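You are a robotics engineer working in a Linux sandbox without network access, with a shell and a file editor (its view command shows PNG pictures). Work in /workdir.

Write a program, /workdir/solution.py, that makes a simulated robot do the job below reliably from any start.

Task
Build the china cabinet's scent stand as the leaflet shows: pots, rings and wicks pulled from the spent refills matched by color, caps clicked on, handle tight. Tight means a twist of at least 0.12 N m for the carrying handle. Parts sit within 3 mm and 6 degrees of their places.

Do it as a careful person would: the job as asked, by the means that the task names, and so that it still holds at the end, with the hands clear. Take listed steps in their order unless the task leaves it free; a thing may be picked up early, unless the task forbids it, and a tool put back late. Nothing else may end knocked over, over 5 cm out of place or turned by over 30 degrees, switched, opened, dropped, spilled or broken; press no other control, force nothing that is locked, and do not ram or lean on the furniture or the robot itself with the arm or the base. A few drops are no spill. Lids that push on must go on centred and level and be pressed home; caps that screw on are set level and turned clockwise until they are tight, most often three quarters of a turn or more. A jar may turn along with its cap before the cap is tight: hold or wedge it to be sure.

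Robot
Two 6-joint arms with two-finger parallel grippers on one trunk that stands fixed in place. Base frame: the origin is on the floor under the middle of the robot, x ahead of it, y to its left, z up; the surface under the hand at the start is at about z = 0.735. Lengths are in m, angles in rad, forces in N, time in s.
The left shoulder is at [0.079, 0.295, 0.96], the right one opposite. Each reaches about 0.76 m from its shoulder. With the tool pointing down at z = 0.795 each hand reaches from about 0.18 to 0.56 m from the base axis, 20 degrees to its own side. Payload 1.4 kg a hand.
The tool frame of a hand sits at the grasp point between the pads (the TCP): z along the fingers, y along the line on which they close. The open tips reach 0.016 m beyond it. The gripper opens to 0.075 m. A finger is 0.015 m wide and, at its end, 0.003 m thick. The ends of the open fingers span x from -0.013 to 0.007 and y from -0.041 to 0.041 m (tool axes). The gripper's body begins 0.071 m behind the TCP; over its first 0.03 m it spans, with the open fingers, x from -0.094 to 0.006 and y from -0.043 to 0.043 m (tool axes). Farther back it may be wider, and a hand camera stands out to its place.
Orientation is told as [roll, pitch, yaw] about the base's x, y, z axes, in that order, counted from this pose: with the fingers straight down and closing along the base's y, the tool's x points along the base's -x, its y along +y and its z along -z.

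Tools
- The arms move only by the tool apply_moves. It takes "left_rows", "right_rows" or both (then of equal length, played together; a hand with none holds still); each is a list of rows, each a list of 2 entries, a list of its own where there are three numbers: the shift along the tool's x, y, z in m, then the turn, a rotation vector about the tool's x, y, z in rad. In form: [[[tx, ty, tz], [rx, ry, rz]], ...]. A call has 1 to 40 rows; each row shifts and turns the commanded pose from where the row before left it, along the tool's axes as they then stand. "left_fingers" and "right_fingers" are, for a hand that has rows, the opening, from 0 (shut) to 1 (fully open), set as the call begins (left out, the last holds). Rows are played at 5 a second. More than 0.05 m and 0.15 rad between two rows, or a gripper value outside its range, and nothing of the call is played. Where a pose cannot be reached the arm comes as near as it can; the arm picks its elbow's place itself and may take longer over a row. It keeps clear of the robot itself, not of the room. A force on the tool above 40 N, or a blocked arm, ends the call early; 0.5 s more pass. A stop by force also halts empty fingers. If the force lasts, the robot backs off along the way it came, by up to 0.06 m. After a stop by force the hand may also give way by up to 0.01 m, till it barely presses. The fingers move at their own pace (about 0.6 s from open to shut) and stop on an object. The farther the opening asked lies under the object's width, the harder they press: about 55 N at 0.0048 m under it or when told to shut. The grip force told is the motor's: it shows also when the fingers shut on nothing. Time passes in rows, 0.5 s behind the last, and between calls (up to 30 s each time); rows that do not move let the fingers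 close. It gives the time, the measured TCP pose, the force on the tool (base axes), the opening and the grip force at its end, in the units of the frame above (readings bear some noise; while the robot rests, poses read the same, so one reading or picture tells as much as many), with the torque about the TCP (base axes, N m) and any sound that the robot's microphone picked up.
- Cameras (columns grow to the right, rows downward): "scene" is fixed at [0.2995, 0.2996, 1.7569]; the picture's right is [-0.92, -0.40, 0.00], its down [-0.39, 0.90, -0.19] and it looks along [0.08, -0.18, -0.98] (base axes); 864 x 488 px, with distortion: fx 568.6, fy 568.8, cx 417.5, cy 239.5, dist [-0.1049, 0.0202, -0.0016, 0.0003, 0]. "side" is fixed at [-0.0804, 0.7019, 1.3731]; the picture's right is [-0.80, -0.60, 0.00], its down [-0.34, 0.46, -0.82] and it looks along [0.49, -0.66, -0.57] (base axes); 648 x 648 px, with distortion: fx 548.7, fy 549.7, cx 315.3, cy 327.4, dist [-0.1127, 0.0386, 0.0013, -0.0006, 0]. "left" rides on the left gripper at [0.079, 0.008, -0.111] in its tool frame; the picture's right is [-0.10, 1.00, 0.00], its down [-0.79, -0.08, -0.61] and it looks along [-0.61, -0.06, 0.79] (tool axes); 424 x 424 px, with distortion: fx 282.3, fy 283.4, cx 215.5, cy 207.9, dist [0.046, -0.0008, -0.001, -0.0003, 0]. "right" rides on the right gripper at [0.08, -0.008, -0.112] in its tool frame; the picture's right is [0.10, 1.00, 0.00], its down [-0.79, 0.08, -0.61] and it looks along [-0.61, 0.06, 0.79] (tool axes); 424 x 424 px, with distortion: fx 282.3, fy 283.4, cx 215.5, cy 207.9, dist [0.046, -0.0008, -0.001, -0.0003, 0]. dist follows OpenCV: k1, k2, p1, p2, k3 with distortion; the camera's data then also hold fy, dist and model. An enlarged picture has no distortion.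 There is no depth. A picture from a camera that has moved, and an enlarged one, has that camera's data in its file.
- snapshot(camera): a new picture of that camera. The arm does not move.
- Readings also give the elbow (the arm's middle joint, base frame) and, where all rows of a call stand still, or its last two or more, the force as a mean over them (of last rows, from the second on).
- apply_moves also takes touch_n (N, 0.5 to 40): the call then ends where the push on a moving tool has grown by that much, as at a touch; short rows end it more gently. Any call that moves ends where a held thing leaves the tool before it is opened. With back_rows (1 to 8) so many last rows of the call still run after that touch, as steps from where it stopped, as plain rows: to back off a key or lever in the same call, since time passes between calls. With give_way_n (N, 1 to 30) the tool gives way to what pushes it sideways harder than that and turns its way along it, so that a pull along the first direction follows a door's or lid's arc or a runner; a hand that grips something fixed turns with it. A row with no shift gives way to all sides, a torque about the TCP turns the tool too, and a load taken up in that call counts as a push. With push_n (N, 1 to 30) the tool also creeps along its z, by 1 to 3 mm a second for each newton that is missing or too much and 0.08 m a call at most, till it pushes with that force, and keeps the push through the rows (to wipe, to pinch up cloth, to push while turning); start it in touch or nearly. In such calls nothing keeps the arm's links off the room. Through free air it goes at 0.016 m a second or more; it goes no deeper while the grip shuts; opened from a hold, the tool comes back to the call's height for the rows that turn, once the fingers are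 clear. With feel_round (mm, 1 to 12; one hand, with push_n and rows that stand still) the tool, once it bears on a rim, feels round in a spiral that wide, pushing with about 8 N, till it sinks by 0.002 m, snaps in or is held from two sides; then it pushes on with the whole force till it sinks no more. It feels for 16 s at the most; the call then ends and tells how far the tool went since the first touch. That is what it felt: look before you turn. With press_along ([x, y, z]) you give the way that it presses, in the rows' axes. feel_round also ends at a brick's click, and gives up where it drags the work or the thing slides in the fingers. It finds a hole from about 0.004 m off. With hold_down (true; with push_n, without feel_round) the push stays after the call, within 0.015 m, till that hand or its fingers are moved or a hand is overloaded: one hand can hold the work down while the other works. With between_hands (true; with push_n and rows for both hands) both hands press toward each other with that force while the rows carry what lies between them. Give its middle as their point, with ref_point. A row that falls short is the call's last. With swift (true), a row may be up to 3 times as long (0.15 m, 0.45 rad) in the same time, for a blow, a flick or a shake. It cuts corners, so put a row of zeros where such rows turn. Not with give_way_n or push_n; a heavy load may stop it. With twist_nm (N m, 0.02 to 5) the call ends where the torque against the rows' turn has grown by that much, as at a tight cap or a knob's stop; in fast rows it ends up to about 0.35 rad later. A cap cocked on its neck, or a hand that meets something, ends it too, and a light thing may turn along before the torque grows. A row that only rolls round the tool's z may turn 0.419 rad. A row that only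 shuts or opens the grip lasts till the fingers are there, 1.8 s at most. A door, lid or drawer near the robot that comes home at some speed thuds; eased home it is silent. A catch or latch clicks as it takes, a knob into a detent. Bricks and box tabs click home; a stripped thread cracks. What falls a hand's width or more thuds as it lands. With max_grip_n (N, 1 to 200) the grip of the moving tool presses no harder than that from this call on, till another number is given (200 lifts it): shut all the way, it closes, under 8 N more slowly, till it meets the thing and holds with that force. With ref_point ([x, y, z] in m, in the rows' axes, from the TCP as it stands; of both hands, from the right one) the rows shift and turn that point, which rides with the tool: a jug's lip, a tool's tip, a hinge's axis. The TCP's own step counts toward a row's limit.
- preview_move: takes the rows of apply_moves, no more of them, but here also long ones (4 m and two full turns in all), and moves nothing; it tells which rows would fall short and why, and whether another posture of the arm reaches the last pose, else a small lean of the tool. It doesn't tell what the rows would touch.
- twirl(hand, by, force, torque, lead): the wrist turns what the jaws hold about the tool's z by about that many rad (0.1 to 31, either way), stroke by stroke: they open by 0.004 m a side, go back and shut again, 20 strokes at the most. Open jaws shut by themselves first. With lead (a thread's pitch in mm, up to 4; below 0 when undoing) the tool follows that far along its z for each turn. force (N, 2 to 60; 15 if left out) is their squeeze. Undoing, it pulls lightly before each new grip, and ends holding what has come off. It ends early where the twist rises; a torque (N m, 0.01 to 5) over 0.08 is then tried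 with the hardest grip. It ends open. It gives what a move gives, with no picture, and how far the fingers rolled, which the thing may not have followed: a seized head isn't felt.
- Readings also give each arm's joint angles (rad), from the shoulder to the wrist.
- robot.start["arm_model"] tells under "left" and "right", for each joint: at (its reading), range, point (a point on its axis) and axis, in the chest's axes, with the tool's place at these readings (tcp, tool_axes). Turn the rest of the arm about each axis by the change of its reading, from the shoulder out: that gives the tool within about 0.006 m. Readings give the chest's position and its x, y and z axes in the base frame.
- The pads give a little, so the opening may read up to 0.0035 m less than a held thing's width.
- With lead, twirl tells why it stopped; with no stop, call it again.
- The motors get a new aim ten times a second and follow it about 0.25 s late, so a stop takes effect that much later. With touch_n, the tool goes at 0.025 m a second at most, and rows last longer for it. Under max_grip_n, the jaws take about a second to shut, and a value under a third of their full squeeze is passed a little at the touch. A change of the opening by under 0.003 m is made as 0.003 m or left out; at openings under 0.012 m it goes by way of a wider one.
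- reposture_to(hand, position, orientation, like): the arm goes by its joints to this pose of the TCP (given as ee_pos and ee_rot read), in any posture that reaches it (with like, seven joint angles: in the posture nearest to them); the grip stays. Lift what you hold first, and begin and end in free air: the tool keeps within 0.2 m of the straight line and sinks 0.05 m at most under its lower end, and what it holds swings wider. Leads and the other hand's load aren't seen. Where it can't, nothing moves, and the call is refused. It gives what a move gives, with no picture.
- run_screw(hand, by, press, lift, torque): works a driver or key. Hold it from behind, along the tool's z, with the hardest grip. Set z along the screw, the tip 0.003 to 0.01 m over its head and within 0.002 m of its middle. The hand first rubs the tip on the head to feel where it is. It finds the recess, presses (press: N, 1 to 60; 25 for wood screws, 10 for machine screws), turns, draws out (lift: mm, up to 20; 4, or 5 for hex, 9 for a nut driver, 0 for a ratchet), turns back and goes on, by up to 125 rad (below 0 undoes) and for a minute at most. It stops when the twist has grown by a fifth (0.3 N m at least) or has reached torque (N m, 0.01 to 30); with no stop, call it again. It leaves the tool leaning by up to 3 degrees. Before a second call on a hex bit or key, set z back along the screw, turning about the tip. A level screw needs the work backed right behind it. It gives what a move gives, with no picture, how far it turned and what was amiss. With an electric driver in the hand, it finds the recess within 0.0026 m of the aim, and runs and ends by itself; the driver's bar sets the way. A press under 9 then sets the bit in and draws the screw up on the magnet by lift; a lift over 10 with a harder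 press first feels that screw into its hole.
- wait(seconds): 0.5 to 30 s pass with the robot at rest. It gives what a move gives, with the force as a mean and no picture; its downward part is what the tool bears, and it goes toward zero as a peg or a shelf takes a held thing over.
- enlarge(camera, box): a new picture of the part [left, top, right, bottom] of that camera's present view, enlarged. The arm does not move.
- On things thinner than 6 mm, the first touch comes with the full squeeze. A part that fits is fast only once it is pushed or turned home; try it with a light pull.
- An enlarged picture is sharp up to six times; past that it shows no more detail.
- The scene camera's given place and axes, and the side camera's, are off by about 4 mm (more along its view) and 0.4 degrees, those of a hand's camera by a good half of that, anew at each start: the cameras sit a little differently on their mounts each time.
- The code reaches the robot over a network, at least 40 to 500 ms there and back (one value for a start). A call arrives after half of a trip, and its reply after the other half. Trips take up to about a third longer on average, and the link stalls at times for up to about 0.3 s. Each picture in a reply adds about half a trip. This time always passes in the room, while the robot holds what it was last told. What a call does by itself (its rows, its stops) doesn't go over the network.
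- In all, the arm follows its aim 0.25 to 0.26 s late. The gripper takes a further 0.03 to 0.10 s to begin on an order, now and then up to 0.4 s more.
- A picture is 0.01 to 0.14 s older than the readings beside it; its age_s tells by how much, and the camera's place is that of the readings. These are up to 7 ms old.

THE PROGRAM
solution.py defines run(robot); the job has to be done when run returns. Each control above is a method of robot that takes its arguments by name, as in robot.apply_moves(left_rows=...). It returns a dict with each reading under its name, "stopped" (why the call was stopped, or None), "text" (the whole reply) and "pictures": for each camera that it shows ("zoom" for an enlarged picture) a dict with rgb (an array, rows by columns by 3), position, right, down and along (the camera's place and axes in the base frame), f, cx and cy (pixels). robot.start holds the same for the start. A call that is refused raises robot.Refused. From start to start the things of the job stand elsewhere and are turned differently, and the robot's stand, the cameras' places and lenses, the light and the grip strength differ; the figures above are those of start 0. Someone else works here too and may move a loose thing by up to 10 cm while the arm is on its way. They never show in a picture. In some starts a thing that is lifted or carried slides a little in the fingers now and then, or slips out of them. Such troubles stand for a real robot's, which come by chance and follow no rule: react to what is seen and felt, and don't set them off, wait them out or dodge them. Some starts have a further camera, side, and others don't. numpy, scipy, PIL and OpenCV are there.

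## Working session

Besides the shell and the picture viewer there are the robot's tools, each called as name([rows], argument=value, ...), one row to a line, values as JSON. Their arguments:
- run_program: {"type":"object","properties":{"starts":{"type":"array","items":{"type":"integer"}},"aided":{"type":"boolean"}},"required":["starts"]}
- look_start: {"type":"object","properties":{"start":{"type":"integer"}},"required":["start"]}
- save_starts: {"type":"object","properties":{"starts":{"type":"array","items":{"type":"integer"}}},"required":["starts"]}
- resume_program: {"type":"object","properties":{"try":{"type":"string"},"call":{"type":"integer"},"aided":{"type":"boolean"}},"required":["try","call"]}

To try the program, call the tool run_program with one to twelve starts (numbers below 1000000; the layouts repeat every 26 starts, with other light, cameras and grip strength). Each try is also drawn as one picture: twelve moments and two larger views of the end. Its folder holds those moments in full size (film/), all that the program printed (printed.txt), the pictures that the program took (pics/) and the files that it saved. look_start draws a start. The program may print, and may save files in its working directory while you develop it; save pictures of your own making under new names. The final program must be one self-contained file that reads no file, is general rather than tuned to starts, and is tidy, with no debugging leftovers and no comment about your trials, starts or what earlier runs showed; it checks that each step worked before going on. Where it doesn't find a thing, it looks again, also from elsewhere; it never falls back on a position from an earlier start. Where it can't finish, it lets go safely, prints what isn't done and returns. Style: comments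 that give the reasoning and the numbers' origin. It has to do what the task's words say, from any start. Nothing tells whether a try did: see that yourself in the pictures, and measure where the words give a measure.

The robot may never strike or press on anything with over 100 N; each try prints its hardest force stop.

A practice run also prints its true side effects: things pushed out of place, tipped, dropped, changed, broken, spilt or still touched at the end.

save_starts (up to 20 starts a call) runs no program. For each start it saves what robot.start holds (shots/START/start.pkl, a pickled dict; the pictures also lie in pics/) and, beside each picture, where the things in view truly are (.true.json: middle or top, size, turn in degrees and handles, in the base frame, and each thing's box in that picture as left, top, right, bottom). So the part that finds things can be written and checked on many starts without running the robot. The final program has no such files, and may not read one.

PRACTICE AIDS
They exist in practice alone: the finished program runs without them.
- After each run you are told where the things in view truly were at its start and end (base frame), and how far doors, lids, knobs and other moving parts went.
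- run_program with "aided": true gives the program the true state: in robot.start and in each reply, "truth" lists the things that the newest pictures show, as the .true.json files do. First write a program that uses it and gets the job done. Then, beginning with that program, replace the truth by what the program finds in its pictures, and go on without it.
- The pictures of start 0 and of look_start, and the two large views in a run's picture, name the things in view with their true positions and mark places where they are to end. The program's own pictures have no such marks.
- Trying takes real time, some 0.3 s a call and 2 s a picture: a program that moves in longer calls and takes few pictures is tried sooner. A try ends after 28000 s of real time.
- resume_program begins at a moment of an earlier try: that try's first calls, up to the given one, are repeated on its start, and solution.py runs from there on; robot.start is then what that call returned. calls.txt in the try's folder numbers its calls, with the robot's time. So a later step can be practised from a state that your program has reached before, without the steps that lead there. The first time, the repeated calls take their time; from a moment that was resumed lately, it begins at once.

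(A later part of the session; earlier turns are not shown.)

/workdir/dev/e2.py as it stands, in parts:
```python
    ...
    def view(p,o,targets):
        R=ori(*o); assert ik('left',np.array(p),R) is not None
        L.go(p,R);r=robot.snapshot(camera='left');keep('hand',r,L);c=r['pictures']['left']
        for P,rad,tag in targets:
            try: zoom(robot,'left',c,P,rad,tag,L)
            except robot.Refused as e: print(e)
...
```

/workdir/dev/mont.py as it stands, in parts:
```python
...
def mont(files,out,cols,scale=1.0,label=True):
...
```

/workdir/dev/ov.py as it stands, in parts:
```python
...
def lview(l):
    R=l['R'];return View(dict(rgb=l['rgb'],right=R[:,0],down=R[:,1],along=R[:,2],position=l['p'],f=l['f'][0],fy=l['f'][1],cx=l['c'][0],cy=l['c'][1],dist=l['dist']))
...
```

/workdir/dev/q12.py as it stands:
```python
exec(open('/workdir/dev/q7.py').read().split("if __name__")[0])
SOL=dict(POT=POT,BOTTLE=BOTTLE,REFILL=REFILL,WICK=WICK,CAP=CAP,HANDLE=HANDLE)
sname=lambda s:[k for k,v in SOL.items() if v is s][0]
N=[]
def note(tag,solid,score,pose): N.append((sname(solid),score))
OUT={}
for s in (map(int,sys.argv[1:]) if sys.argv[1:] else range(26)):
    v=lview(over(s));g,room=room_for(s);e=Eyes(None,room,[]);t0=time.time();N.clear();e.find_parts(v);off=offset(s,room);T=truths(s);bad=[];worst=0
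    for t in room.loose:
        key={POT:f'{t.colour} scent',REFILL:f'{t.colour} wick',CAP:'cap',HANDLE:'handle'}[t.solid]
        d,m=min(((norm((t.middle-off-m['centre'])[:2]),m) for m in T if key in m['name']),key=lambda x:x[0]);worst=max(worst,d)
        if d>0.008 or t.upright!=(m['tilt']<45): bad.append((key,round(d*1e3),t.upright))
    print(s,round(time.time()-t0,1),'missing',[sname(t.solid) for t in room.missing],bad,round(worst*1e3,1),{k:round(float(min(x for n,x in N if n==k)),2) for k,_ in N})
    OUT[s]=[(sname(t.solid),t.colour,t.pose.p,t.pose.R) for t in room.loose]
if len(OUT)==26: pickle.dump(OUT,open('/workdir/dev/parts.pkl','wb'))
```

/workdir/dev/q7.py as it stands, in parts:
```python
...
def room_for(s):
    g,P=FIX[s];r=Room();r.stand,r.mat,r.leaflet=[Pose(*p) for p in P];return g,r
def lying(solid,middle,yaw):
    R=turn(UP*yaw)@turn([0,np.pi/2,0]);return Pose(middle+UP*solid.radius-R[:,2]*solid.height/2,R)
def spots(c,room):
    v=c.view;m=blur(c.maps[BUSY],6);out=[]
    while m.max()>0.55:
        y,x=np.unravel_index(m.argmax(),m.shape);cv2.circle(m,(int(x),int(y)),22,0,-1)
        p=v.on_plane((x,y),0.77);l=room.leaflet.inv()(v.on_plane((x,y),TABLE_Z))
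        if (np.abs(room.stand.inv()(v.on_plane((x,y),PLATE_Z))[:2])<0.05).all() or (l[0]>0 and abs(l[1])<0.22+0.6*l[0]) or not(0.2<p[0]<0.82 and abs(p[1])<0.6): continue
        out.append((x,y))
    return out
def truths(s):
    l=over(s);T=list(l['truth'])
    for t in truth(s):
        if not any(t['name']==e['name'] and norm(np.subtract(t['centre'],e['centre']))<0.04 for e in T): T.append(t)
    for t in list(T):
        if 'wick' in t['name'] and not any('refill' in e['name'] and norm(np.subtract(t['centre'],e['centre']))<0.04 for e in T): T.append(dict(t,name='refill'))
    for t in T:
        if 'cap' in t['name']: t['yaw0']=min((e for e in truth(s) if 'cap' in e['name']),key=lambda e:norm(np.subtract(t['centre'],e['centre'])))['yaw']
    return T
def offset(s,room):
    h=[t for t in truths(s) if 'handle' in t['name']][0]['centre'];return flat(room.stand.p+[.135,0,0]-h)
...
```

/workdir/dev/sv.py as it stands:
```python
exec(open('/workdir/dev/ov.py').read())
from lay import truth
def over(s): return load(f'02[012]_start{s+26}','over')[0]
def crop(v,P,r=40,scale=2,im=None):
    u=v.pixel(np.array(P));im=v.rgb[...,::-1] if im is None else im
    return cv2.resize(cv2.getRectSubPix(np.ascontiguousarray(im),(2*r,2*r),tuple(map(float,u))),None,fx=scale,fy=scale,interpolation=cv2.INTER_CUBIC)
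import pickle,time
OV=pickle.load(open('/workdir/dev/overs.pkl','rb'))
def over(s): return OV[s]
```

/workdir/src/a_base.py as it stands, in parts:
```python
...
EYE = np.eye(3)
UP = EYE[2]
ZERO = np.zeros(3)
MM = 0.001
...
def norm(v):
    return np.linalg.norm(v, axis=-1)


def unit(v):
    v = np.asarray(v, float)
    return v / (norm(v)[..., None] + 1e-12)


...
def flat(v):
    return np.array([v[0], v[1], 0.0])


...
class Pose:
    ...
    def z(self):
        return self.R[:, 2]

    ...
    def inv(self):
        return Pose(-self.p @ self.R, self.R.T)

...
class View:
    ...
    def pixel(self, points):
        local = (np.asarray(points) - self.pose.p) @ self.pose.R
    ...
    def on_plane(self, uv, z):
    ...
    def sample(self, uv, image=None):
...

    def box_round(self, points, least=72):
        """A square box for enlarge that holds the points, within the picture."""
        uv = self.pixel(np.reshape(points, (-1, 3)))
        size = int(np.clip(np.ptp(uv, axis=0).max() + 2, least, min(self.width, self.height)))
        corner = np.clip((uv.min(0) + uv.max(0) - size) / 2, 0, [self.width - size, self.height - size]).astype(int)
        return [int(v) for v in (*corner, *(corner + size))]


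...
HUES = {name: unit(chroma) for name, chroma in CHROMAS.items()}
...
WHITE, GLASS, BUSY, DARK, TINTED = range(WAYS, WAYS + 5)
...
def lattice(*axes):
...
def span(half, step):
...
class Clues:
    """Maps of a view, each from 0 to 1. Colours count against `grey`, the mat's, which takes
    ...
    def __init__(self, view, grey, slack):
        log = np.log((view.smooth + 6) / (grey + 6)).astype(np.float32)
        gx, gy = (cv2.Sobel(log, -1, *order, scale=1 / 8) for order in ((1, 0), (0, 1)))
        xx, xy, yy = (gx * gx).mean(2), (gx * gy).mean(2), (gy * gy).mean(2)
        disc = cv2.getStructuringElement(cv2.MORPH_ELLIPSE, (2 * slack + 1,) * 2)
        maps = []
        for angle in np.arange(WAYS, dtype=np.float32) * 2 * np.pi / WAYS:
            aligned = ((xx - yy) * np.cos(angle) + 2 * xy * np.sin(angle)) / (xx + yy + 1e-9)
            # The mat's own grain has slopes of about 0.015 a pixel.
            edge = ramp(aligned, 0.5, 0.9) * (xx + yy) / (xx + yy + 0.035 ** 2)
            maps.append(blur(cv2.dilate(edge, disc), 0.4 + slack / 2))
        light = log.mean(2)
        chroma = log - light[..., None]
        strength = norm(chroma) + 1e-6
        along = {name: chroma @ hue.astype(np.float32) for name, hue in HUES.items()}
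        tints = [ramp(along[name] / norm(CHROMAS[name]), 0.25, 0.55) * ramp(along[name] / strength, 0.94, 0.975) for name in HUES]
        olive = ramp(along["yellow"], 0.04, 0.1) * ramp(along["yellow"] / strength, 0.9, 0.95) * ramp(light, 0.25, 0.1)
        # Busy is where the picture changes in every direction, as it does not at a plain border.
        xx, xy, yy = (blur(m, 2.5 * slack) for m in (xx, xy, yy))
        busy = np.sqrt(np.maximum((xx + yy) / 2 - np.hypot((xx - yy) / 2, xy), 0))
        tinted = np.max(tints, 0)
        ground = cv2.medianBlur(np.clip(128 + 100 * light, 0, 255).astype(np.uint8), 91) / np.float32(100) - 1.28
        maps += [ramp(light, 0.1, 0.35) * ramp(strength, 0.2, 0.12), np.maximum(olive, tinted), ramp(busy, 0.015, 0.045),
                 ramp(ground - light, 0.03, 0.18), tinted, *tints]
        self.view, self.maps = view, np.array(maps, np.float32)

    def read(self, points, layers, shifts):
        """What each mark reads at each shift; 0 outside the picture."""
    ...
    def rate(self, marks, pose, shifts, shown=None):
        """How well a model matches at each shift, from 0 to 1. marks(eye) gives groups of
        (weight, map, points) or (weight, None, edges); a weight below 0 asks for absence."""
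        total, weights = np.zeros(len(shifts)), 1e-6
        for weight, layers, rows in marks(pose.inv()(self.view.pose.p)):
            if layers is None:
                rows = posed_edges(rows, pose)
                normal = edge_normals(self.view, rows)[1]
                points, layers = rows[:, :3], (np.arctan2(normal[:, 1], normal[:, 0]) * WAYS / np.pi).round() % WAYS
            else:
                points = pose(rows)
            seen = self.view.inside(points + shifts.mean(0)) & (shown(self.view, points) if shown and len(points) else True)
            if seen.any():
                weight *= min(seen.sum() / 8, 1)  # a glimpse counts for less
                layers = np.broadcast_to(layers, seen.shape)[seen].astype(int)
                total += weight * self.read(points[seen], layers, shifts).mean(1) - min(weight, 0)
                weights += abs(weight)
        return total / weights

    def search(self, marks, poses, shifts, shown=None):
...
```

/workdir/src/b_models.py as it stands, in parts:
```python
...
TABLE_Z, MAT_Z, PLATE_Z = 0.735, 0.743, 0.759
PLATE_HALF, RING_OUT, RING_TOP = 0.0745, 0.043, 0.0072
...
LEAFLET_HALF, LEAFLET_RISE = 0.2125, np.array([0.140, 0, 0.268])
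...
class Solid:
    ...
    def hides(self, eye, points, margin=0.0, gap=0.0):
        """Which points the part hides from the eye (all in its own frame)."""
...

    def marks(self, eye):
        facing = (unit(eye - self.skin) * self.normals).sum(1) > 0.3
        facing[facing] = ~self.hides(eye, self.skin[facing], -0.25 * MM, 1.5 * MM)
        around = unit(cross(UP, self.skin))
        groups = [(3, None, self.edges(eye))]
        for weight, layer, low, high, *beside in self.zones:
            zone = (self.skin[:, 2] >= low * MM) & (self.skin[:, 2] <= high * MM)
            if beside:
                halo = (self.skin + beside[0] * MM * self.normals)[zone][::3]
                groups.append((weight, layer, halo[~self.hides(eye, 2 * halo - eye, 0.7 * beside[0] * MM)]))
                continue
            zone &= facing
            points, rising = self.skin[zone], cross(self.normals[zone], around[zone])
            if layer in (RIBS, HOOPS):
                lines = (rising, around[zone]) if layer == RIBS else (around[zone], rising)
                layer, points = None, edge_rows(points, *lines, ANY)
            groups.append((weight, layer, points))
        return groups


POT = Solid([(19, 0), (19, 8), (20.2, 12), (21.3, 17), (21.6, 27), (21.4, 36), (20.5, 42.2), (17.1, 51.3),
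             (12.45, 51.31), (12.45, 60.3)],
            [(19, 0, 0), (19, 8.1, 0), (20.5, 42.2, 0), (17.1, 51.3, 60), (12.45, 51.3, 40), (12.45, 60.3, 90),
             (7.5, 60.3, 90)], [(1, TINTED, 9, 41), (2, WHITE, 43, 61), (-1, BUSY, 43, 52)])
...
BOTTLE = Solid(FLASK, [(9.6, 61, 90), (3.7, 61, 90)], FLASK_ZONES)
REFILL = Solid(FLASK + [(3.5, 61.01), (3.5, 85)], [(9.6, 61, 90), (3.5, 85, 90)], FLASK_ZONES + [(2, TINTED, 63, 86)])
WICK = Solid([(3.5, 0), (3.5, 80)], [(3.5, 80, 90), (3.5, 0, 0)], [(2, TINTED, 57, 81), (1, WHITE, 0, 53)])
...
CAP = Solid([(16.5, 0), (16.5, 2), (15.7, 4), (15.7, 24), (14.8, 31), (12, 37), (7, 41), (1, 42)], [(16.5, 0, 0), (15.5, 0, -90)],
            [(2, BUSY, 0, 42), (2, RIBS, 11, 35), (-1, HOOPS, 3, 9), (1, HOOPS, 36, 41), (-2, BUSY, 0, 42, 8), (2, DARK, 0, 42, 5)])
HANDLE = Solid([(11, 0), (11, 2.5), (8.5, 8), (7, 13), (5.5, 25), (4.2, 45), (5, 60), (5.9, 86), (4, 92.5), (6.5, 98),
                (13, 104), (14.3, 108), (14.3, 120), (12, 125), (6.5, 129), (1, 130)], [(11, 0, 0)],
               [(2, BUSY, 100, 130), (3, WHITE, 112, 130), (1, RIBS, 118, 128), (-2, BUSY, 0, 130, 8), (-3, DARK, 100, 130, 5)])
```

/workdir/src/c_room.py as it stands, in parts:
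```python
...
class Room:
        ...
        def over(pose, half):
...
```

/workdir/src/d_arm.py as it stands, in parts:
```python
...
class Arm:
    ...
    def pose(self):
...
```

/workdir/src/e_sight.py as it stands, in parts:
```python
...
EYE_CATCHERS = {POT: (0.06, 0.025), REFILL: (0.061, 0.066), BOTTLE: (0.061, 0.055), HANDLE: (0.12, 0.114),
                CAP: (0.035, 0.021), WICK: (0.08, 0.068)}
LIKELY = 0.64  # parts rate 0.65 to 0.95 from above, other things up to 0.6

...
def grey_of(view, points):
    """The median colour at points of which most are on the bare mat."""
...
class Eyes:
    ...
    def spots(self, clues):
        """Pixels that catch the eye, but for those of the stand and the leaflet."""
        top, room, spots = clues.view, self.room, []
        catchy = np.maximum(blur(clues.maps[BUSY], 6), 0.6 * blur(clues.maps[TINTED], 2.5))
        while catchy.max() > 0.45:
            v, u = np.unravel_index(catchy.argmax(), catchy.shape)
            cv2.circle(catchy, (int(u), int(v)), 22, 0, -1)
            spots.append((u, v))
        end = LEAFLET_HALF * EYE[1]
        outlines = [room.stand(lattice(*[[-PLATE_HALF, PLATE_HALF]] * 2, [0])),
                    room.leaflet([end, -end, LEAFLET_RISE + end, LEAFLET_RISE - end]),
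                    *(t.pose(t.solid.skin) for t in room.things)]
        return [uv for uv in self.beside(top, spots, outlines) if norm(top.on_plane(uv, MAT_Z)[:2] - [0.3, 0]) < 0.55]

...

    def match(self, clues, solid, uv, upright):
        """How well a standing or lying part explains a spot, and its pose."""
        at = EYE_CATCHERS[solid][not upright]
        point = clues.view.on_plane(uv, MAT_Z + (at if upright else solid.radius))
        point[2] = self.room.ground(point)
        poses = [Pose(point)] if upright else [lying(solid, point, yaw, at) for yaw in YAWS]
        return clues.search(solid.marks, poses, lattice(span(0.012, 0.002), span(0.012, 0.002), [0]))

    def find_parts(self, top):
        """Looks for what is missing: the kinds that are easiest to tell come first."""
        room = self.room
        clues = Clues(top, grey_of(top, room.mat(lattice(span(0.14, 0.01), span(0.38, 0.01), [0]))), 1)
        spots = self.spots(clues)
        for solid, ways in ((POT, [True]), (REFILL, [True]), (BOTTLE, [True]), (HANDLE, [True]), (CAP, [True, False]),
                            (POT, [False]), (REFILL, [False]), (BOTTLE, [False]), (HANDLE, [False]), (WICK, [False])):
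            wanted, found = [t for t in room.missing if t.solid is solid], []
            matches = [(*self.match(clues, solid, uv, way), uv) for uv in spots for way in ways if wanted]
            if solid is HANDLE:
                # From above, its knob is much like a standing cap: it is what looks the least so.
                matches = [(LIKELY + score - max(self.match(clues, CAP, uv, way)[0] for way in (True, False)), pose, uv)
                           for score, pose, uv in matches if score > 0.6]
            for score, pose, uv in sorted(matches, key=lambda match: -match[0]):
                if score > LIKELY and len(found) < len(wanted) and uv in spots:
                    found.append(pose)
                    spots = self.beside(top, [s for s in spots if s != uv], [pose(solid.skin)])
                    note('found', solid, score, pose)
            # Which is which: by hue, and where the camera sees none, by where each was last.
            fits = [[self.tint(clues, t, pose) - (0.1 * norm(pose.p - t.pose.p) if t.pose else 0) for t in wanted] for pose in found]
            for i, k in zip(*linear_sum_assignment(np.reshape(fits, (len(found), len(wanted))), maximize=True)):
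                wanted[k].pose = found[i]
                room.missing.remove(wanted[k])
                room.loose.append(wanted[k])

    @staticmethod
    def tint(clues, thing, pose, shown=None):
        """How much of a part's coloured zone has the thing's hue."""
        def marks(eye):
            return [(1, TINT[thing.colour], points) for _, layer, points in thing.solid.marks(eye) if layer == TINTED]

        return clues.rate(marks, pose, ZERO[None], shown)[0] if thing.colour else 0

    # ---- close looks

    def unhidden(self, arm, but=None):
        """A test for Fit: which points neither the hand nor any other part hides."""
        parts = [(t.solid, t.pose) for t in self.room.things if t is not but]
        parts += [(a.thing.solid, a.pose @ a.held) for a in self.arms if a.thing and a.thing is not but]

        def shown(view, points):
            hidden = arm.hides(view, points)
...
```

```bash
cd /workdir && python3 - <<'E'
q=open('dev/q7.py').read()
i=q.index('def lying(');j=q.index('def truths')
q=q[:i]+q[j:];q=q[:q.index("if __name__")]+"if __name__: pass\n"
open('dev/q7.py','w').write(q)
E
python3 dev/q12.py
```

```text
0 8.2 missing [] [('purple scent', 71, np.True_), ('green scent', 67, np.True_)] 70.8 {'POT': 0.83, 'REFILL': 0.88, 'HANDLE': 0.76, 'CAP': 0.77}
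1 7.7 missing [] [] 2.8 {'POT': 0.83, 'REFILL': 0.88, 'HANDLE': 0.84, 'CAP': 0.83}
2 12.3 missing [] [] 2.1 {'POT': 0.82, 'REFILL': 0.88, 'HANDLE': 0.87, 'CAP': 0.76}
3 7.0 missing [] [] 4.1 {'POT': 0.84, 'REFILL': 0.86, 'HANDLE': 0.86, 'CAP': 0.81}
4 9.8 missing [] [('green scent', 127, np.True_), ('purple scent', 127, np.True_), ('handle', 138, np.True_)] 138.1 {'POT': 0.8, 'REFILL': 0.87, 'HANDLE': 0.71, 'CAP': 0.75}
5 8.8 missing [] [] 5.0 {'POT': 0.83, 'REFILL': 0.87, 'HANDLE': 0.74, 'CAP': 0.77}
6 8.1 missing [] [] 2.5 {'POT': 0.85, 'REFILL': 0.87, 'HANDLE': 0.7, 'CAP': 0.7}
7 9.2 missing [] [] 4.4 {'POT': 0.83, 'REFILL': 0.87, 'HANDLE': 0.79, 'CAP': 0.79}
8 8.6 missing [] [] 1.3 {'POT': 0.8, 'REFILL': 0.88, 'HANDLE': 0.88, 'CAP': 0.81}
9 9.5 missing [] [] 2.6 {'POT': 0.83, 'REFILL': 0.88, 'HANDLE': 0.87, 'CAP': 0.79}
10 9.4 missing [] [] 3.6 {'POT': 0.86, 'REFILL': 0.86, 'HANDLE': 0.85, 'CAP': 0.76}
11 10.4 missing [] [('green scent', 108, np.True_), ('purple scent', 109, np.True_)] 108.6 {'POT': 0.86, 'REFILL': 0.88, 'HANDLE': 0.87, 'CAP': 0.82}
12 10.8 missing [] [('handle', 328, np.True_)] 328.1 {'POT': 0.81, 'REFILL': 0.84, 'HANDLE': 0.85, 'CAP': 0.73}
13 9.0 missing [] [] 3.2 {'POT': 0.83, 'REFILL': 0.89, 'HANDLE': 0.79, 'CAP': 0.74}
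14 7.8 missing [] [('handle', 270, np.True_)] 270.0 {'POT': 0.85, 'REFILL': 0.88, 'HANDLE': 0.79, 'CAP': 0.77}
15 10.5 missing [] [('handle', 102, np.True_)] 102.3 {'POT': 0.83, 'REFILL': 0.88, 'HANDLE': 0.78, 'CAP': 0.76}
16 7.9 missing [] [] 3.3 {'POT': 0.83, 'REFILL': 0.86, 'HANDLE': 0.8, 'CAP': 0.8}
17 5.4 missing [] [] 2.0 {'POT': 0.82, 'REFILL': 0.87, 'HANDLE': 0.88, 'CAP': 0.8}
18 6.9 missing [] [] 3.8 {'POT': 0.84, 'REFILL': 0.89, 'HANDLE': 0.91, 'CAP': 0.79}
19 8.6 missing [] [] 3.5 {'POT': 0.82, 'REFILL': 0.89, 'HANDLE': 0.79, 'CAP': 0.73}
20 7.0 missing [] [] 3.2 {'POT': 0.84, 'REFILL': 0.86, 'HANDLE': 0.87, 'CAP': 0.82}
21 7.4 missing [] [] 2.5 {'POT': 0.82, 'REFILL': 0.87, 'HANDLE': 0.86, 'CAP': 0.82}
22 6.8 missing [] [('green scent', 159, np.True_), ('purple scent', 157, np.True_)] 158.8 {'POT': 0.82, 'REFILL': 0.87, 'HANDLE': 0.84, 'CAP': 0.74}
23 7.0 missing [] [] 2.5 {'POT': 0.81, 'REFILL': 0.87, 'HANDLE': 0.83, 'CAP': 0.8}
24 9.0 missing [] [('handle', 257, np.True_)] 256.6 {'POT': 0.82, 'REFILL': 0.87, 'HANDLE': 0.82, 'CAP': 0.73}
25 8.3 missing [] [] 2.6 {'POT': 0.84, 'REFILL': 0.86, 'HANDLE': 0.81, 'CAP': 0.77}
```

```bash
cd /workdir && cat > dev/q13.py <<'E'
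exec(open('/workdir/dev/q7.py').read().split("if __name__")[0])
ims=[]
for s in (4,12,14,15,24):
    v=lview(over(s));g,room=room_for(s);e=Eyes(None,room,[]);c=Clues(v,g,1);S=e.spots(c);M=[]
    for uv in S:
        sc,P=e.match(c,HANDLE,uv,True)
        if sc>0.6: M.append((sc,max(e.match(c,CAP,uv,w)[0] for w in(1,0)),P,uv))
    M.sort(key=lambda m:m[1]-m[0])
    for sc,cs,P,uv in M[:3]:
        G=HANDLE.marks(P.inv()(v.pose.p));print(s,len(S),round(sc,2),round(cs,2),P.p[:2],np.round([c.rate(lambda e:[g],P,ZERO[None])[0] for g in G],2))
        ims.append(crop(v,P(UP*.12),45,1.5))
mont(ims,'/workdir/pics/m1.png',9,1)
E
python3 dev/q13.py
```

```text
4 46 0.72 0.62 [0.3484 0.1347] [0.8  0.49 0.82 0.02 0.93 0.79]
4 46 0.7 0.61 [0.4671 0.1179] [0.38 0.39 0.92 0.01 0.85 0.7 ]
4 46 0.67 0.59 [0.6269 0.111 ] [0.61 0.98 0.56 0.49 0.64 0.72]
12 62 0.75 0.54 [0.8093 0.1329] [0.51 0.64 0.86 0.28 0.97 0.96]
12 62 0.75 0.56 [0.8092 0.1327] [0.5  0.65 0.86 0.28 0.97 0.96]
12 62 0.73 0.56 [0.811  0.0306] [0.71 0.66 0.88 0.35 0.51 0.97]
14 40 0.63 0.49 [0.8252 0.0444] [0.   0.21 0.92 0.1  0.82 0.68]
14 40 0.76 0.63 [0.5609 0.1006] [0.44 0.9  0.91 0.45 0.97 0.77]
14 40 0.74 0.61 [0.5628 0.0997] [0.4  0.91 0.89 0.31 0.95 0.81]
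15 55 0.67 0.5 [0.7046 0.0982] [0.42 0.22 0.94 0.23 0.89 0.94]
15 55 0.7 0.59 [ 0.4693 -0.0883] [0.56 0.51 0.89 0.04 0.86 0.87]
15 55 0.67 0.57 [0.6141 0.051 ] [0.34 0.87 0.79 0.38 0.93 0.67]
24 41 0.64 0.43 [ 0.6285 -0.1071] [0.25 0.29 0.97 0.29 0.85 0.9 ]
24 41 0.71 0.55 [0.6119 0.1498] [0.41 0.84 0.84 0.32 0.89 0.83]
24 41 0.65 0.49 [0.3246 0.0768] [0.47 0.44 0.67 0.42 0.75 0.95]
```

View /workdir/pics/m1.png

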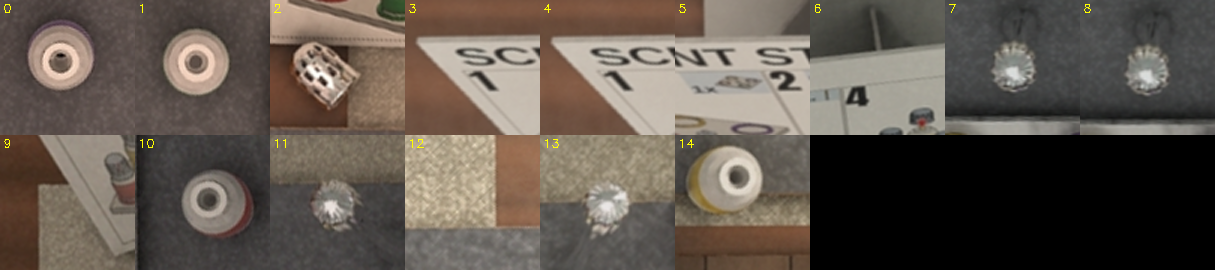

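```bash
cd /workdir && python3 - <<'E'
a=open('src/a_base.py').read()
a=a.replace("""                total += weight * self.read(points[seen], layers, shifts).mean(1) - min(weight, 0)
                weights += abs(weight)
        return total / weights
""","""                mean = self.read(points[seen], layers, shifts).mean(1)
                total += abs(weight) * np.log(0.2 + (mean if weight > 0 else 1 - mean))
                weights += abs(weight)
        # A geometric mean, so that one group that is quite missing tells against the match.
        return (np.exp(total / weights) - 0.2) * (weights > 1e-3)
""")
a=a.replace("self.view, self.maps = view, np.array(maps, np.float32)","self.view, self.maps, self.chroma = view, np.array(maps, np.float32), chroma")
open('src/a_base.py','w').write(a)
b=open('src/b_models.py').read()
b=b.replace('''    def marks(self, eye):
        facing''','''    def coloured(self, eye):
        """What shows of the zone that has the part's hue, be it only a sliver."""
        heights = [zone[2:] for zone in self.zones if zone[1] == TINTED] + [(0, 0)]
        skin = self.skin[(self.skin[:, 2] > heights[0][0] * MM) & (self.skin[:, 2] < heights[0][1] * MM)]
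        return skin[~self.hides(eye, skin, -0.25 * MM, 1.5 * MM)]

    def marks(self, eye):
        facing''')
open('src/b_models.py','w').write(b)
e=open('src/e_sight.py').read()
i=e.index('        end = LEAFLET_HALF');j=e.index('    def match(')
e=e[:i]+'''        end, rise = 1.05 * LEAFLET_HALF * EYE[1], 1.4 * LEAFLET_RISE  # with its title and its prop
        clouds = [room.stand(lattice(*[[-PLATE_HALF, PLATE_HALF]] * 2, [0])), room.leaflet([end, -end, rise + end, rise - end]),
                  *(t.pose(t.solid.skin) for t in room.things)]
        return [uv for uv in spots if norm(top.on_plane(uv, MAT_Z)[:2] - [0.3, 0]) < 0.55
                and not any(top.covers(cloud, uv) for cloud in clouds)]

'''+e[j:]
i=e.index('    def find_parts');j=e.index('    # ---- close looks')
e=e[:i]+'''    def find_parts(self, top):
        """Looks for what is missing. Look-alikes are sought together, the easiest first, and
        then shared out by shape, by hue, and by where each was last."""
        room = self.room
        clues = Clues(top, grey_of(top, room.mat(lattice(span(0.14, 0.01), span(0.38, 0.01), [0]))), 1)
        spots = self.spots(clues)
        for kinds in ([(POT, True)], [(REFILL, True), (BOTTLE, True)], [(CAP, True), (CAP, False), (HANDLE, True)],
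                      [(POT, False), (REFILL, False), (BOTTLE, False), (HANDLE, False), (WICK, False)]):
            wanted = [t for t in room.missing if t.solid in dict(kinds)]
            matches = [(*self.match(clues, solid, uv, upright), solid, uv) for uv in spots for solid, upright in kinds
                       if any(t.solid is solid for t in wanted)]
            matches.sort(key=lambda match: -match[0])
            rows = []  # for each object, its best match as each wanted thing
            for score, pose, solid, uv in matches:
                if score > LIKELY and len(rows) < len(wanted) and uv in spots:
                    own = [s for s in spots if s == uv or top.covers(pose(solid.skin), s)]
                    rows.append([next(m[:2] for m in matches if m[2] is t.solid and m[3] in own) for t in wanted])
                    spots = [s for s in spots if s not in own]
                    note('found', solid, score, pose)
            if rows:
                merits = [[score + self.tint(clues, t.solid, pose, t.colour) - (0.3 * norm(pose.p - t.pose.p) if t.pose else 0)
                           for t, (score, pose) in zip(wanted, row)] for row in rows]
                for i, k in zip(*linear_sum_assignment(merits, maximize=True)):
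                    wanted[k].pose = rows[i][k][1]
                    room.missing.remove(wanted[k])
                    room.loose.append(wanted[k])

    @staticmethod
    def tint(clues, solid, pose, colour):
        """How strongly a part's coloured zone shows a hue: about 1 in plain view."""
        points = pose(solid.coloured(pose.inv()(clues.view.pose.p)))
        if not len(points):
            return 0
        chroma = clues.view.sample(clues.view.pixel(points)[None], clues.chroma)[0].mean(0)
        return min(norm(chroma) / 0.3, 1) * (unit(chroma) @ HUES[colour])

'''+e[j:]
open('src/e_sight.py','w').write(e)
a=open('src/a_base.py').read()
a=a.replace('''    def box_round(self''','''    def covers(self, points, uv):
        """Whether a pixel is within 4 pixels of what these points span."""
        hull = cv2.convexHull(self.pixel(points).astype(np.float32))
        return cv2.pointPolygonTest(hull, (float(uv[0]), float(uv[1])), True) > -4

    def box_round(self''')
open('src/a_base.py','w').write(a)
E
sed -i 's/^LIKELY = 0.64/LIKELY = 0.58/' src/e_sight.py; python3 dev/q12.py | sed 's/np.True_/U/g; s/missing \[\] //'; python3 dev/q6.py | sed 's/ mat.*leaf/ /; s/\[1\..*//' | tr '\n' ';'
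```

```text
0 7.7 [] 3.3 {'POT': 0.83, 'REFILL': 0.88, 'CAP': 0.77, 'HANDLE': 0.75}
1 6.8 [] 2.8 {'POT': 0.83, 'REFILL': 0.88, 'CAP': 0.83, 'HANDLE': 0.81}
2 11.4 [] 2.1 {'POT': 0.82, 'REFILL': 0.88, 'CAP': 0.74, 'HANDLE': 0.8}
3 5.4 [] 4.1 {'POT': 0.83, 'REFILL': 0.86, 'CAP': 0.79, 'HANDLE': 0.74}
4 8.3 [] 5.4 {'POT': 0.8, 'REFILL': 0.87, 'CAP': 0.67}
5 8.6 [] 5.0 {'POT': 0.83, 'REFILL': 0.87, 'CAP': 0.76, 'HANDLE': 0.7}
6 6.9 [('handle', 150, U), ('cap', 10, np.False_)] 150.3 {'POT': 0.85, 'REFILL': 0.86, 'CAP': 0.67}
7 6.4 [] 4.4 {'POT': 0.82, 'REFILL': 0.86, 'CAP': 0.78, 'HANDLE': 0.76}
8 7.1 [] 1.3 {'POT': 0.8, 'REFILL': 0.87, 'CAP': 0.81, 'HANDLE': 0.8}
9 9.6 [] 2.6 {'POT': 0.83, 'REFILL': 0.88, 'CAP': 0.78, 'HANDLE': 0.78}
10 7.5 [] 2.4 {'POT': 0.86, 'REFILL': 0.85, 'CAP': 0.75, 'HANDLE': 0.81}
11 7.6 [] 3.6 {'POT': 0.86, 'REFILL': 0.88, 'CAP': 0.81, 'HANDLE': 0.82}
12 6.2 [] 6.5 {'POT': 0.81, 'REFILL': 0.83, 'CAP': 0.72, 'HANDLE': 0.61}
13 7.9 [] 3.2 {'POT': 0.83, 'REFILL': 0.88, 'CAP': 0.73, 'HANDLE': 0.76}
14 5.8 [] 2.6 {'POT': 0.85, 'REFILL': 0.87, 'CAP': 0.76, 'HANDLE': 0.74}
15 8.0 [('handle', 121, U)] 120.7 {'POT': 0.83, 'REFILL': 0.88, 'CAP': 0.68}
16 6.5 [] 3.3 {'POT': 0.83, 'REFILL': 0.85, 'CAP': 0.79, 'HANDLE': 0.77}
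17 4.8 [] 2.0 {'POT': 0.82, 'REFILL': 0.87, 'CAP': 0.79, 'HANDLE': 0.78}
18 7.0 [] 3.8 {'POT': 0.83, 'REFILL': 0.89, 'CAP': 0.78, 'HANDLE': 0.78}
19 7.8 [] 3.5 {'POT': 0.82, 'REFILL': 0.88, 'CAP': 0.71, 'HANDLE': 0.79}
20 6.0 [] 3.2 {'POT': 0.84, 'REFILL': 0.85, 'CAP': 0.81, 'HANDLE': 0.73}
21 6.1 [] 2.3 {'POT': 0.82, 'REFILL': 0.87, 'CAP': 0.81, 'HANDLE': 0.8}
22 5.5 [] 1.9 {'POT': 0.82, 'REFILL': 0.86, 'CAP': 0.69, 'HANDLE': 0.78}
23 5.4 [] 2.5 {'POT': 0.81, 'REFILL': 0.87, 'CAP': 0.79, 'HANDLE': 0.75}
24 6.9 [] 5.6 {'POT': 0.81, 'REFILL': 0.87, 'CAP': 0.72, 'HANDLE': 0.69}
25 7.0 [] 2.6 {'POT': 0.84, 'REFILL': 0.86, 'CAP': 0.76, 'HANDLE': 0.74}
0 stand 0.9 0.92 [0.4284 0.133 ] -0.3  0.83 0.86 [0.7062 0.1289] -2.2 ;1 stand 0.88 1.0 [0.4361 0.0971] -0.1  0.83 0.8 [0.7098 0.1459] -5.8 ;2 stand 0.62 0.95 [ 0.4361 -0.0516] -0.0  0.83 0.88 [ 0.7219 -0.0958] 11.0 ;3 stand 0.66 0.94 [0.4216 0.05  ] -0.5  0.83 0.85 [0.6511 0.1181] 4.9 ;4 stand 0.72 0.86 [ 0.4226 -0.0085] -0.5  0.83 0.75 [0.662  0.0504] -0.7 ;5 stand 0.94 0.72 [0.4368 0.0485] -0.4  0.85 0.58 [0.7489 0.022 ] -15.4 ;6 stand 1.0 0.91 [0.4327 0.0967] -0.3  0.88 0.86 [0.7402 0.0368] 12.3 ;7 stand 0.85 0.8 [0.4388 0.1461] -0.0  0.83 0.95 [0.6736 0.2503] 1.6 ;8 stand 0.98 0.96 [0.4305 0.0463] -0.1  0.8 0.63 [ 0.679  -0.0896] 2.0 ;9 stand 0.77 0.84 [0.479  0.0389] -0.1  0.83 0.88 [0.795 0.005] 12.6 ;10 stand 0.59 1.0 [0.4467 0.1424] -0.1  0.77 0.66 [0.6894 0.2421] 2.4 ;11 stand 0.59 0.98 [0.4222 0.0916] -0.1  0.84 0.83 [0.7095 0.0944] -11.6 ;12 stand 0.99 0.79 [0.3739 0.0009] 0.3  0.85 0.83 [ 0.6834 -0.1179] 0.9 ;13 stand 0.64 0.97 [0.533  0.0503] -0.1  0.81 0.65 [0.8433 0.1792] -10.7 ;14 stand 0.94 0.86 [0.426 0.1  ] 0.1  0.84 0.59 [0.6727 0.1547] 5.2 ;15 stand 0.76 0.88 [0.4782 0.0521] 0.5  0.84 0.81 [ 0.7759 -0.0899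] 18.3 ;16 stand 0.87 0.85 [0.427  0.1517] -0.2  0.83 0.85 [0.6985 0.2816] -11.3 ;17 stand 0.92 0.97 [0.4305 0.0988] 0.1  0.83 0.8 [0.6895 0.0659] 15.8 ;18 stand 0.96 0.86 [ 0.4293 -0.0059] 0.2  0.82 0.9 [ 0.7278 -0.0894] 16.0 ;19 stand 0.88 0.89 [0.48   0.0989] 0.4  0.83 0.8 [0.7731 0.1616] -7.2 ;20 stand 0.64 0.97 [0.4764 0.0517] 0.5  0.8 0.78 [0.6947 0.1185] 0.8 ;21 stand 0.85 0.88 [0.4303 0.1053] 0.1  0.87 0.75 [0.7262 0.122 ] 11.7 ;22 stand 0.99 0.99 [0.434  0.0954] -0.2  0.89 0.8 [ 0.7444 -0.0008] -0.5 ;23 stand 0.89 0.89 [0.4284 0.0959] 0.3  0.85 0.49 [0.7331 0.1169] -19.3 ;24 stand 0.75 0.98 [0.4753 0.149 ] 0.3  0.8 0.85 [0.7455 0.1809] -7.8 ;25 stand 1.0 0.85 [0.4879 0.0483] 0.1  0.84 0.78 [0.7737 0.0647] 9.5 ;
```

```bash
cd /workdir && cat > dev/q13.py <<'E'
exec(open('/workdir/dev/q7.py').read().split("if __name__")[0])
np.set_printoptions(precision=2)
ims=[]
for s in (4,6,12,15,24,22):
    v=lview(over(s));g,room=room_for(s);e=Eyes(None,room,[]);c=Clues(v,g,1);S=e.spots(c);off=offset(s,room)
    for t in truths(s):
        if 'handle' in t['name'] or 'cap' in t['name']:
            ish='handle' in t['name'];u0=v.pixel(flat(t['centre'])+off+UP*(MAT_Z+(.12 if ish else .02)));own=[u for u in S if norm(u-u0)<26]
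            B=[max((e.match(c,so,u,w) for u in own),key=lambda m:m[0]) for so,w in((HANDLE,1),(CAP,1),(CAP,0))]
            P=B[0][1];G=HANDLE.marks(P.inv()(v.pose.p))
            if ish or B[0][0]>0.62: print(s,'H' if ish else 'c',[round(float(norm(u-u0))) for u in own],np.array([b[0] for b in B]),np.array([c.rate(lambda e:[g],P,ZERO[None])[0] for g in G]))
E
python3 dev/q13.py
```

```text
4 c [3, 20, 20] [0.65 0.72 0.66] [0.86 0.9  0.58 0.26 0.82 0.46]
4 c [2, 24, 21, 20, 25, 23] [0.67 0.64 0.76] [0.63 0.98 0.58 0.36 0.76 0.68]
4 c [5, 21, 22, 18] [0.64 0.65 0.8 ] [0.6  0.98 0.52 0.48 0.63 0.81]
4 c [3, 20, 23, 25, 23] [0.66 0.7  0.79] [0.53 0.97 0.66 0.49 0.7  0.66]
4 H [18, 7, 16] [0.66 0.67 0.65] [0.75 0.95 0.93 0.41 0.71 0.37]
6 c [8, 15, 18] [0.66 0.68 0.66] [0.64 0.82 0.64 0.38 0.8  0.61]
6 c [5, 18, 18] [0.64 0.7  0.82] [0.81 0.79 0.51 0.42 0.71 0.55]
6 H [12, 13, 17] [0.67 0.63 0.57] [0.37 0.81 0.84 0.43 0.93 0.71]
12 H [16, 20] [0.62 0.46 0.52] [0.44 0.59 0.73 0.35 0.96 0.65]
15 c [4, 18, 25, 25, 20, 22] [0.64 0.73 0.8 ] [0.52 0.81 0.6  0.59 0.63 0.7 ]
15 c [5, 17, 26] [0.65 0.67 0.84] [0.57 0.93 0.57 0.41 0.74 0.73]
15 H [7, 16, 18] [0.68 0.61 0.55] [0.4  0.84 0.81 0.47 0.87 0.77]Traceback (most recent call last):
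  File "/workdir/dev/q13.py", line 9, in <module>
    B=[max((e.match(c,so,u,w) for u in own),key=lambda m:m[0]) for so,w in((HANDLE,1),(CAP,1),(CAP,0))]
       ~~~^^^^^^^^^^^^^^^^^^^^^^^^^^^^^^^^^^^^^^^^^^^^^^^^^^^^
ValueError: max() iterable argument is empty
```

```bash
cd /workdir && python3 - <<'E'
e=open('src/e_sight.py').read()
old=e[e.index("            rows = []  # for each object"):e.index("            if rows:")]
new='''            rows = []  # for each object, its best match as each wanted thing
            while matches and matches[0][0] > LIKELY:
                _, pose, solid, uv = matches[0]
                note('found', solid, _, pose)
                skin = pose(solid.skin)
                own = [m for m in matches if m[3] == uv or top.covers(skin, top.pixel(m[1](UP * EYE_CATCHERS[m[2]][1])))]
                rows.append([next(m[:2] for m in own if m[2] is t.solid) for t in wanted])
                matches = [m for m in matches if all(m is not o for o in own)]
                spots = [s for s in spots if not top.covers(skin, s)]
'''
e=e.replace(old,new)
open('src/e_sight.py','w').write(e)
E
sed -i "s/{k:round(float(min(x for n,x in N if n==k)),2) for k,_ in N})/[(n[0],round(float(x),2)) for n,x in N[8:]])/" dev/q12.py; python3 dev/q12.py | sed "s/np.True_/U/g; s/missing \[\] //; s/[',]//g"
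```

```text
0 6.8 [] 3.3 [(C 0.86) (C 0.85) (C 0.83) (C 0.77) (H 0.75) (C 0.62) (C 0.62) (C 0.6)]
1 6.0 [] 2.8 [(C 0.86) (C 0.84) (C 0.84) (C 0.83) (H 0.81) (H 0.61)]
2 10.4 [] 2.1 [(C 0.83) (C 0.8) (H 0.8) (C 0.75) (C 0.74)]
3 5.0 [] 4.1 [(C 0.85) (C 0.83) (C 0.8) (C 0.79) (H 0.74)]
4 7.6 [] 5.4 [(C 0.8) (C 0.79) (C 0.76) (C 0.72) (C 0.67)]
5 8.2 [] 5.0 [(C 0.82) (C 0.82) (C 0.8) (C 0.76) (H 0.7)]
6 7.1 [] 2.5 [(C 0.83) (C 0.82) (C 0.81) (C 0.68) (H 0.67) (C 0.66)]
7 6.8 [] 4.4 [(C 0.87) (C 0.83) (C 0.8) (C 0.78) (H 0.76)]
8 7.2 [] 1.3 [(C 0.85) (C 0.85) (C 0.83) (C 0.81) (H 0.8) (H 0.63)]
9 7.8 [] 2.6 [(C 0.83) (C 0.8) (C 0.8) (H 0.78) (C 0.78)]
10 6.3 [] 2.4 [(C 0.84) (C 0.81) (H 0.81) (C 0.79) (C 0.75)]
11 7.5 [] 3.6 [(C 0.85) (C 0.84) (C 0.82) (H 0.82) (C 0.81)]
12 6.2 [] 6.5 [(C 0.77) (C 0.76) (C 0.74) (C 0.72) (H 0.61)]
13 6.9 [] 3.2 [(C 0.84) (C 0.82) (C 0.78) (H 0.76) (C 0.73)]
14 5.1 [] 2.6 [(C 0.84) (C 0.82) (C 0.8) (C 0.76) (H 0.74)]
15 7.5 [] 3.7 [(C 0.84) (C 0.8) (C 0.76) (C 0.75) (H 0.68)]
16 6.1 [] 3.3 [(C 0.83) (C 0.83) (C 0.8) (C 0.79) (H 0.77)]
17 4.4 [] 2.0 [(C 0.86) (C 0.85) (C 0.82) (C 0.79) (H 0.78)]
18 6.4 [] 3.8 [(C 0.85) (C 0.85) (C 0.79) (H 0.78) (C 0.78)]
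19 6.9 [] 3.5 [(C 0.85) (C 0.84) (C 0.82) (H 0.79) (C 0.71)]
20 5.3 [] 3.2 [(C 0.84) (C 0.83) (C 0.82) (C 0.81) (H 0.73)]
21 5.7 [] 2.3 [(C 0.84) (C 0.82) (C 0.82) (C 0.81) (H 0.8)]
22 4.9 [] 1.9 [(C 0.81) (C 0.81) (H 0.78) (C 0.7) (C 0.69) (C 0.59)]
23 4.9 [] 2.5 [(C 0.8) (C 0.79) (C 0.79) (C 0.79) (H 0.75)]
24 6.1 [(cap 463 np.False_)] 462.8 [(C 0.81) (C 0.8) (C 0.75) (H 0.69) (C 0.64) (H 0.63)]
25 6.7 [] 2.6 [(C 0.83) (C 0.81) (C 0.81) (C 0.76) (H 0.74) (C 0.68) (C 0.59)]
```

```bash
cd /workdir && sed -i 's/if norm(top.on_plane(uv, MAT_Z)\[:2\] - \[0.3, 0\]) < 0.55/if norm(np.abs(top.on_plane(uv, MAT_Z)[:2]) - [0.06, 0.3]) < 0.76/' src/e_sight.py && cat > dev/q14.py <<'E'
exec(open('/workdir/dev/q7.py').read().split("if __name__")[0])
np.set_printoptions(precision=2)
N=[]
def note(tag,solid,score,pose): N.append((solid,score,pose))
ims=[]
for s in map(int,sys.argv[1:]):
    v=lview(over(s));g,room=room_for(s);e=Eyes(None,room,[]);N.clear();e.find_parts(v);c=Clues(v,g,1)
    for solid,sc,P in N:
        if sc<0.71:
            G=solid.marks(P.inv()(v.pose.p));print(len(ims),s,'H' if solid is HANDLE else 'c',round(sc,2),round(P.z[2]),np.array([c.rate(lambda e:[g],P,ZERO[None])[0] for g in G]))
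            ims.append(crop(v,P(UP*EYE_CATCHERS[solid][1]),45,1.5))
mont(ims,'/workdir/pics/m1.png',11,1)
E
python3 dev/q14.py 0 1 4 6 8 12 15 22 24 25
```

```text
0 0 c 0.62 0 [0.54 0.39 0.57 0.84 0.37 0.95 0.78]
1 0 c 0.62 0 [0.61 0.26 0.73 0.9  0.   0.96 0.87]
2 0 c 0.6 0 [0.64 0.49 0.48 0.99 0.59 0.84 0.79]
3 0 c 0.59 0 [0.36 0.58 0.48 0.81 0.   0.89 0.78]
4 1 H 0.61 1 [0.38 0.55 0.71 0.1  0.91 0.91]
5 4 c 0.67 1 [0.68 0.94 0.5  0.54 0.45 0.57 0.95]
6 6 c 0.68 1 [0.77 0.92 0.47 0.26 0.73 0.89 0.63]
7 6 H 0.67 1 [0.37 0.81 0.84 0.43 0.93 0.71]
8 6 c 0.66 0 [0.73 0.53 0.7  0.9  0.78 0.68 0.58]
9 8 H 0.63 1 [0.58 0.32 0.76 0.3  0.84 0.82]
10 12 H 0.61 1 [0.44 0.59 0.73 0.35 0.96 0.65]
11 15 H 0.68 1 [0.48 0.91 0.82 0.4  0.92 0.61]
12 22 c 0.7 1 [0.94 0.9  0.32 0.17 0.69 0.9  0.97]
13 22 c 0.7 0 [0.66 0.53 0.57 0.74 0.37 0.71 0.73]
14 22 c 0.69 1 [0.86 0.84 0.25 0.3  0.69 0.9  0.96]
15 24 H 0.69 1 [0.37 0.85 0.88 0.35 0.9  0.85]
16 24 c 0.64 0 [0.54 0.3  0.59 0.91 0.11 0.92 0.78]
17 24 H 0.63 1 [0.47 0.44 0.67 0.42 0.75 0.95]
18 25 c 0.68 0 [0.56 0.5  0.77 0.88 0.   0.94 0.77]
19 25 c 0.59 0 [0.44 0.37 0.53 0.92 0.   0.91 0.59]
```

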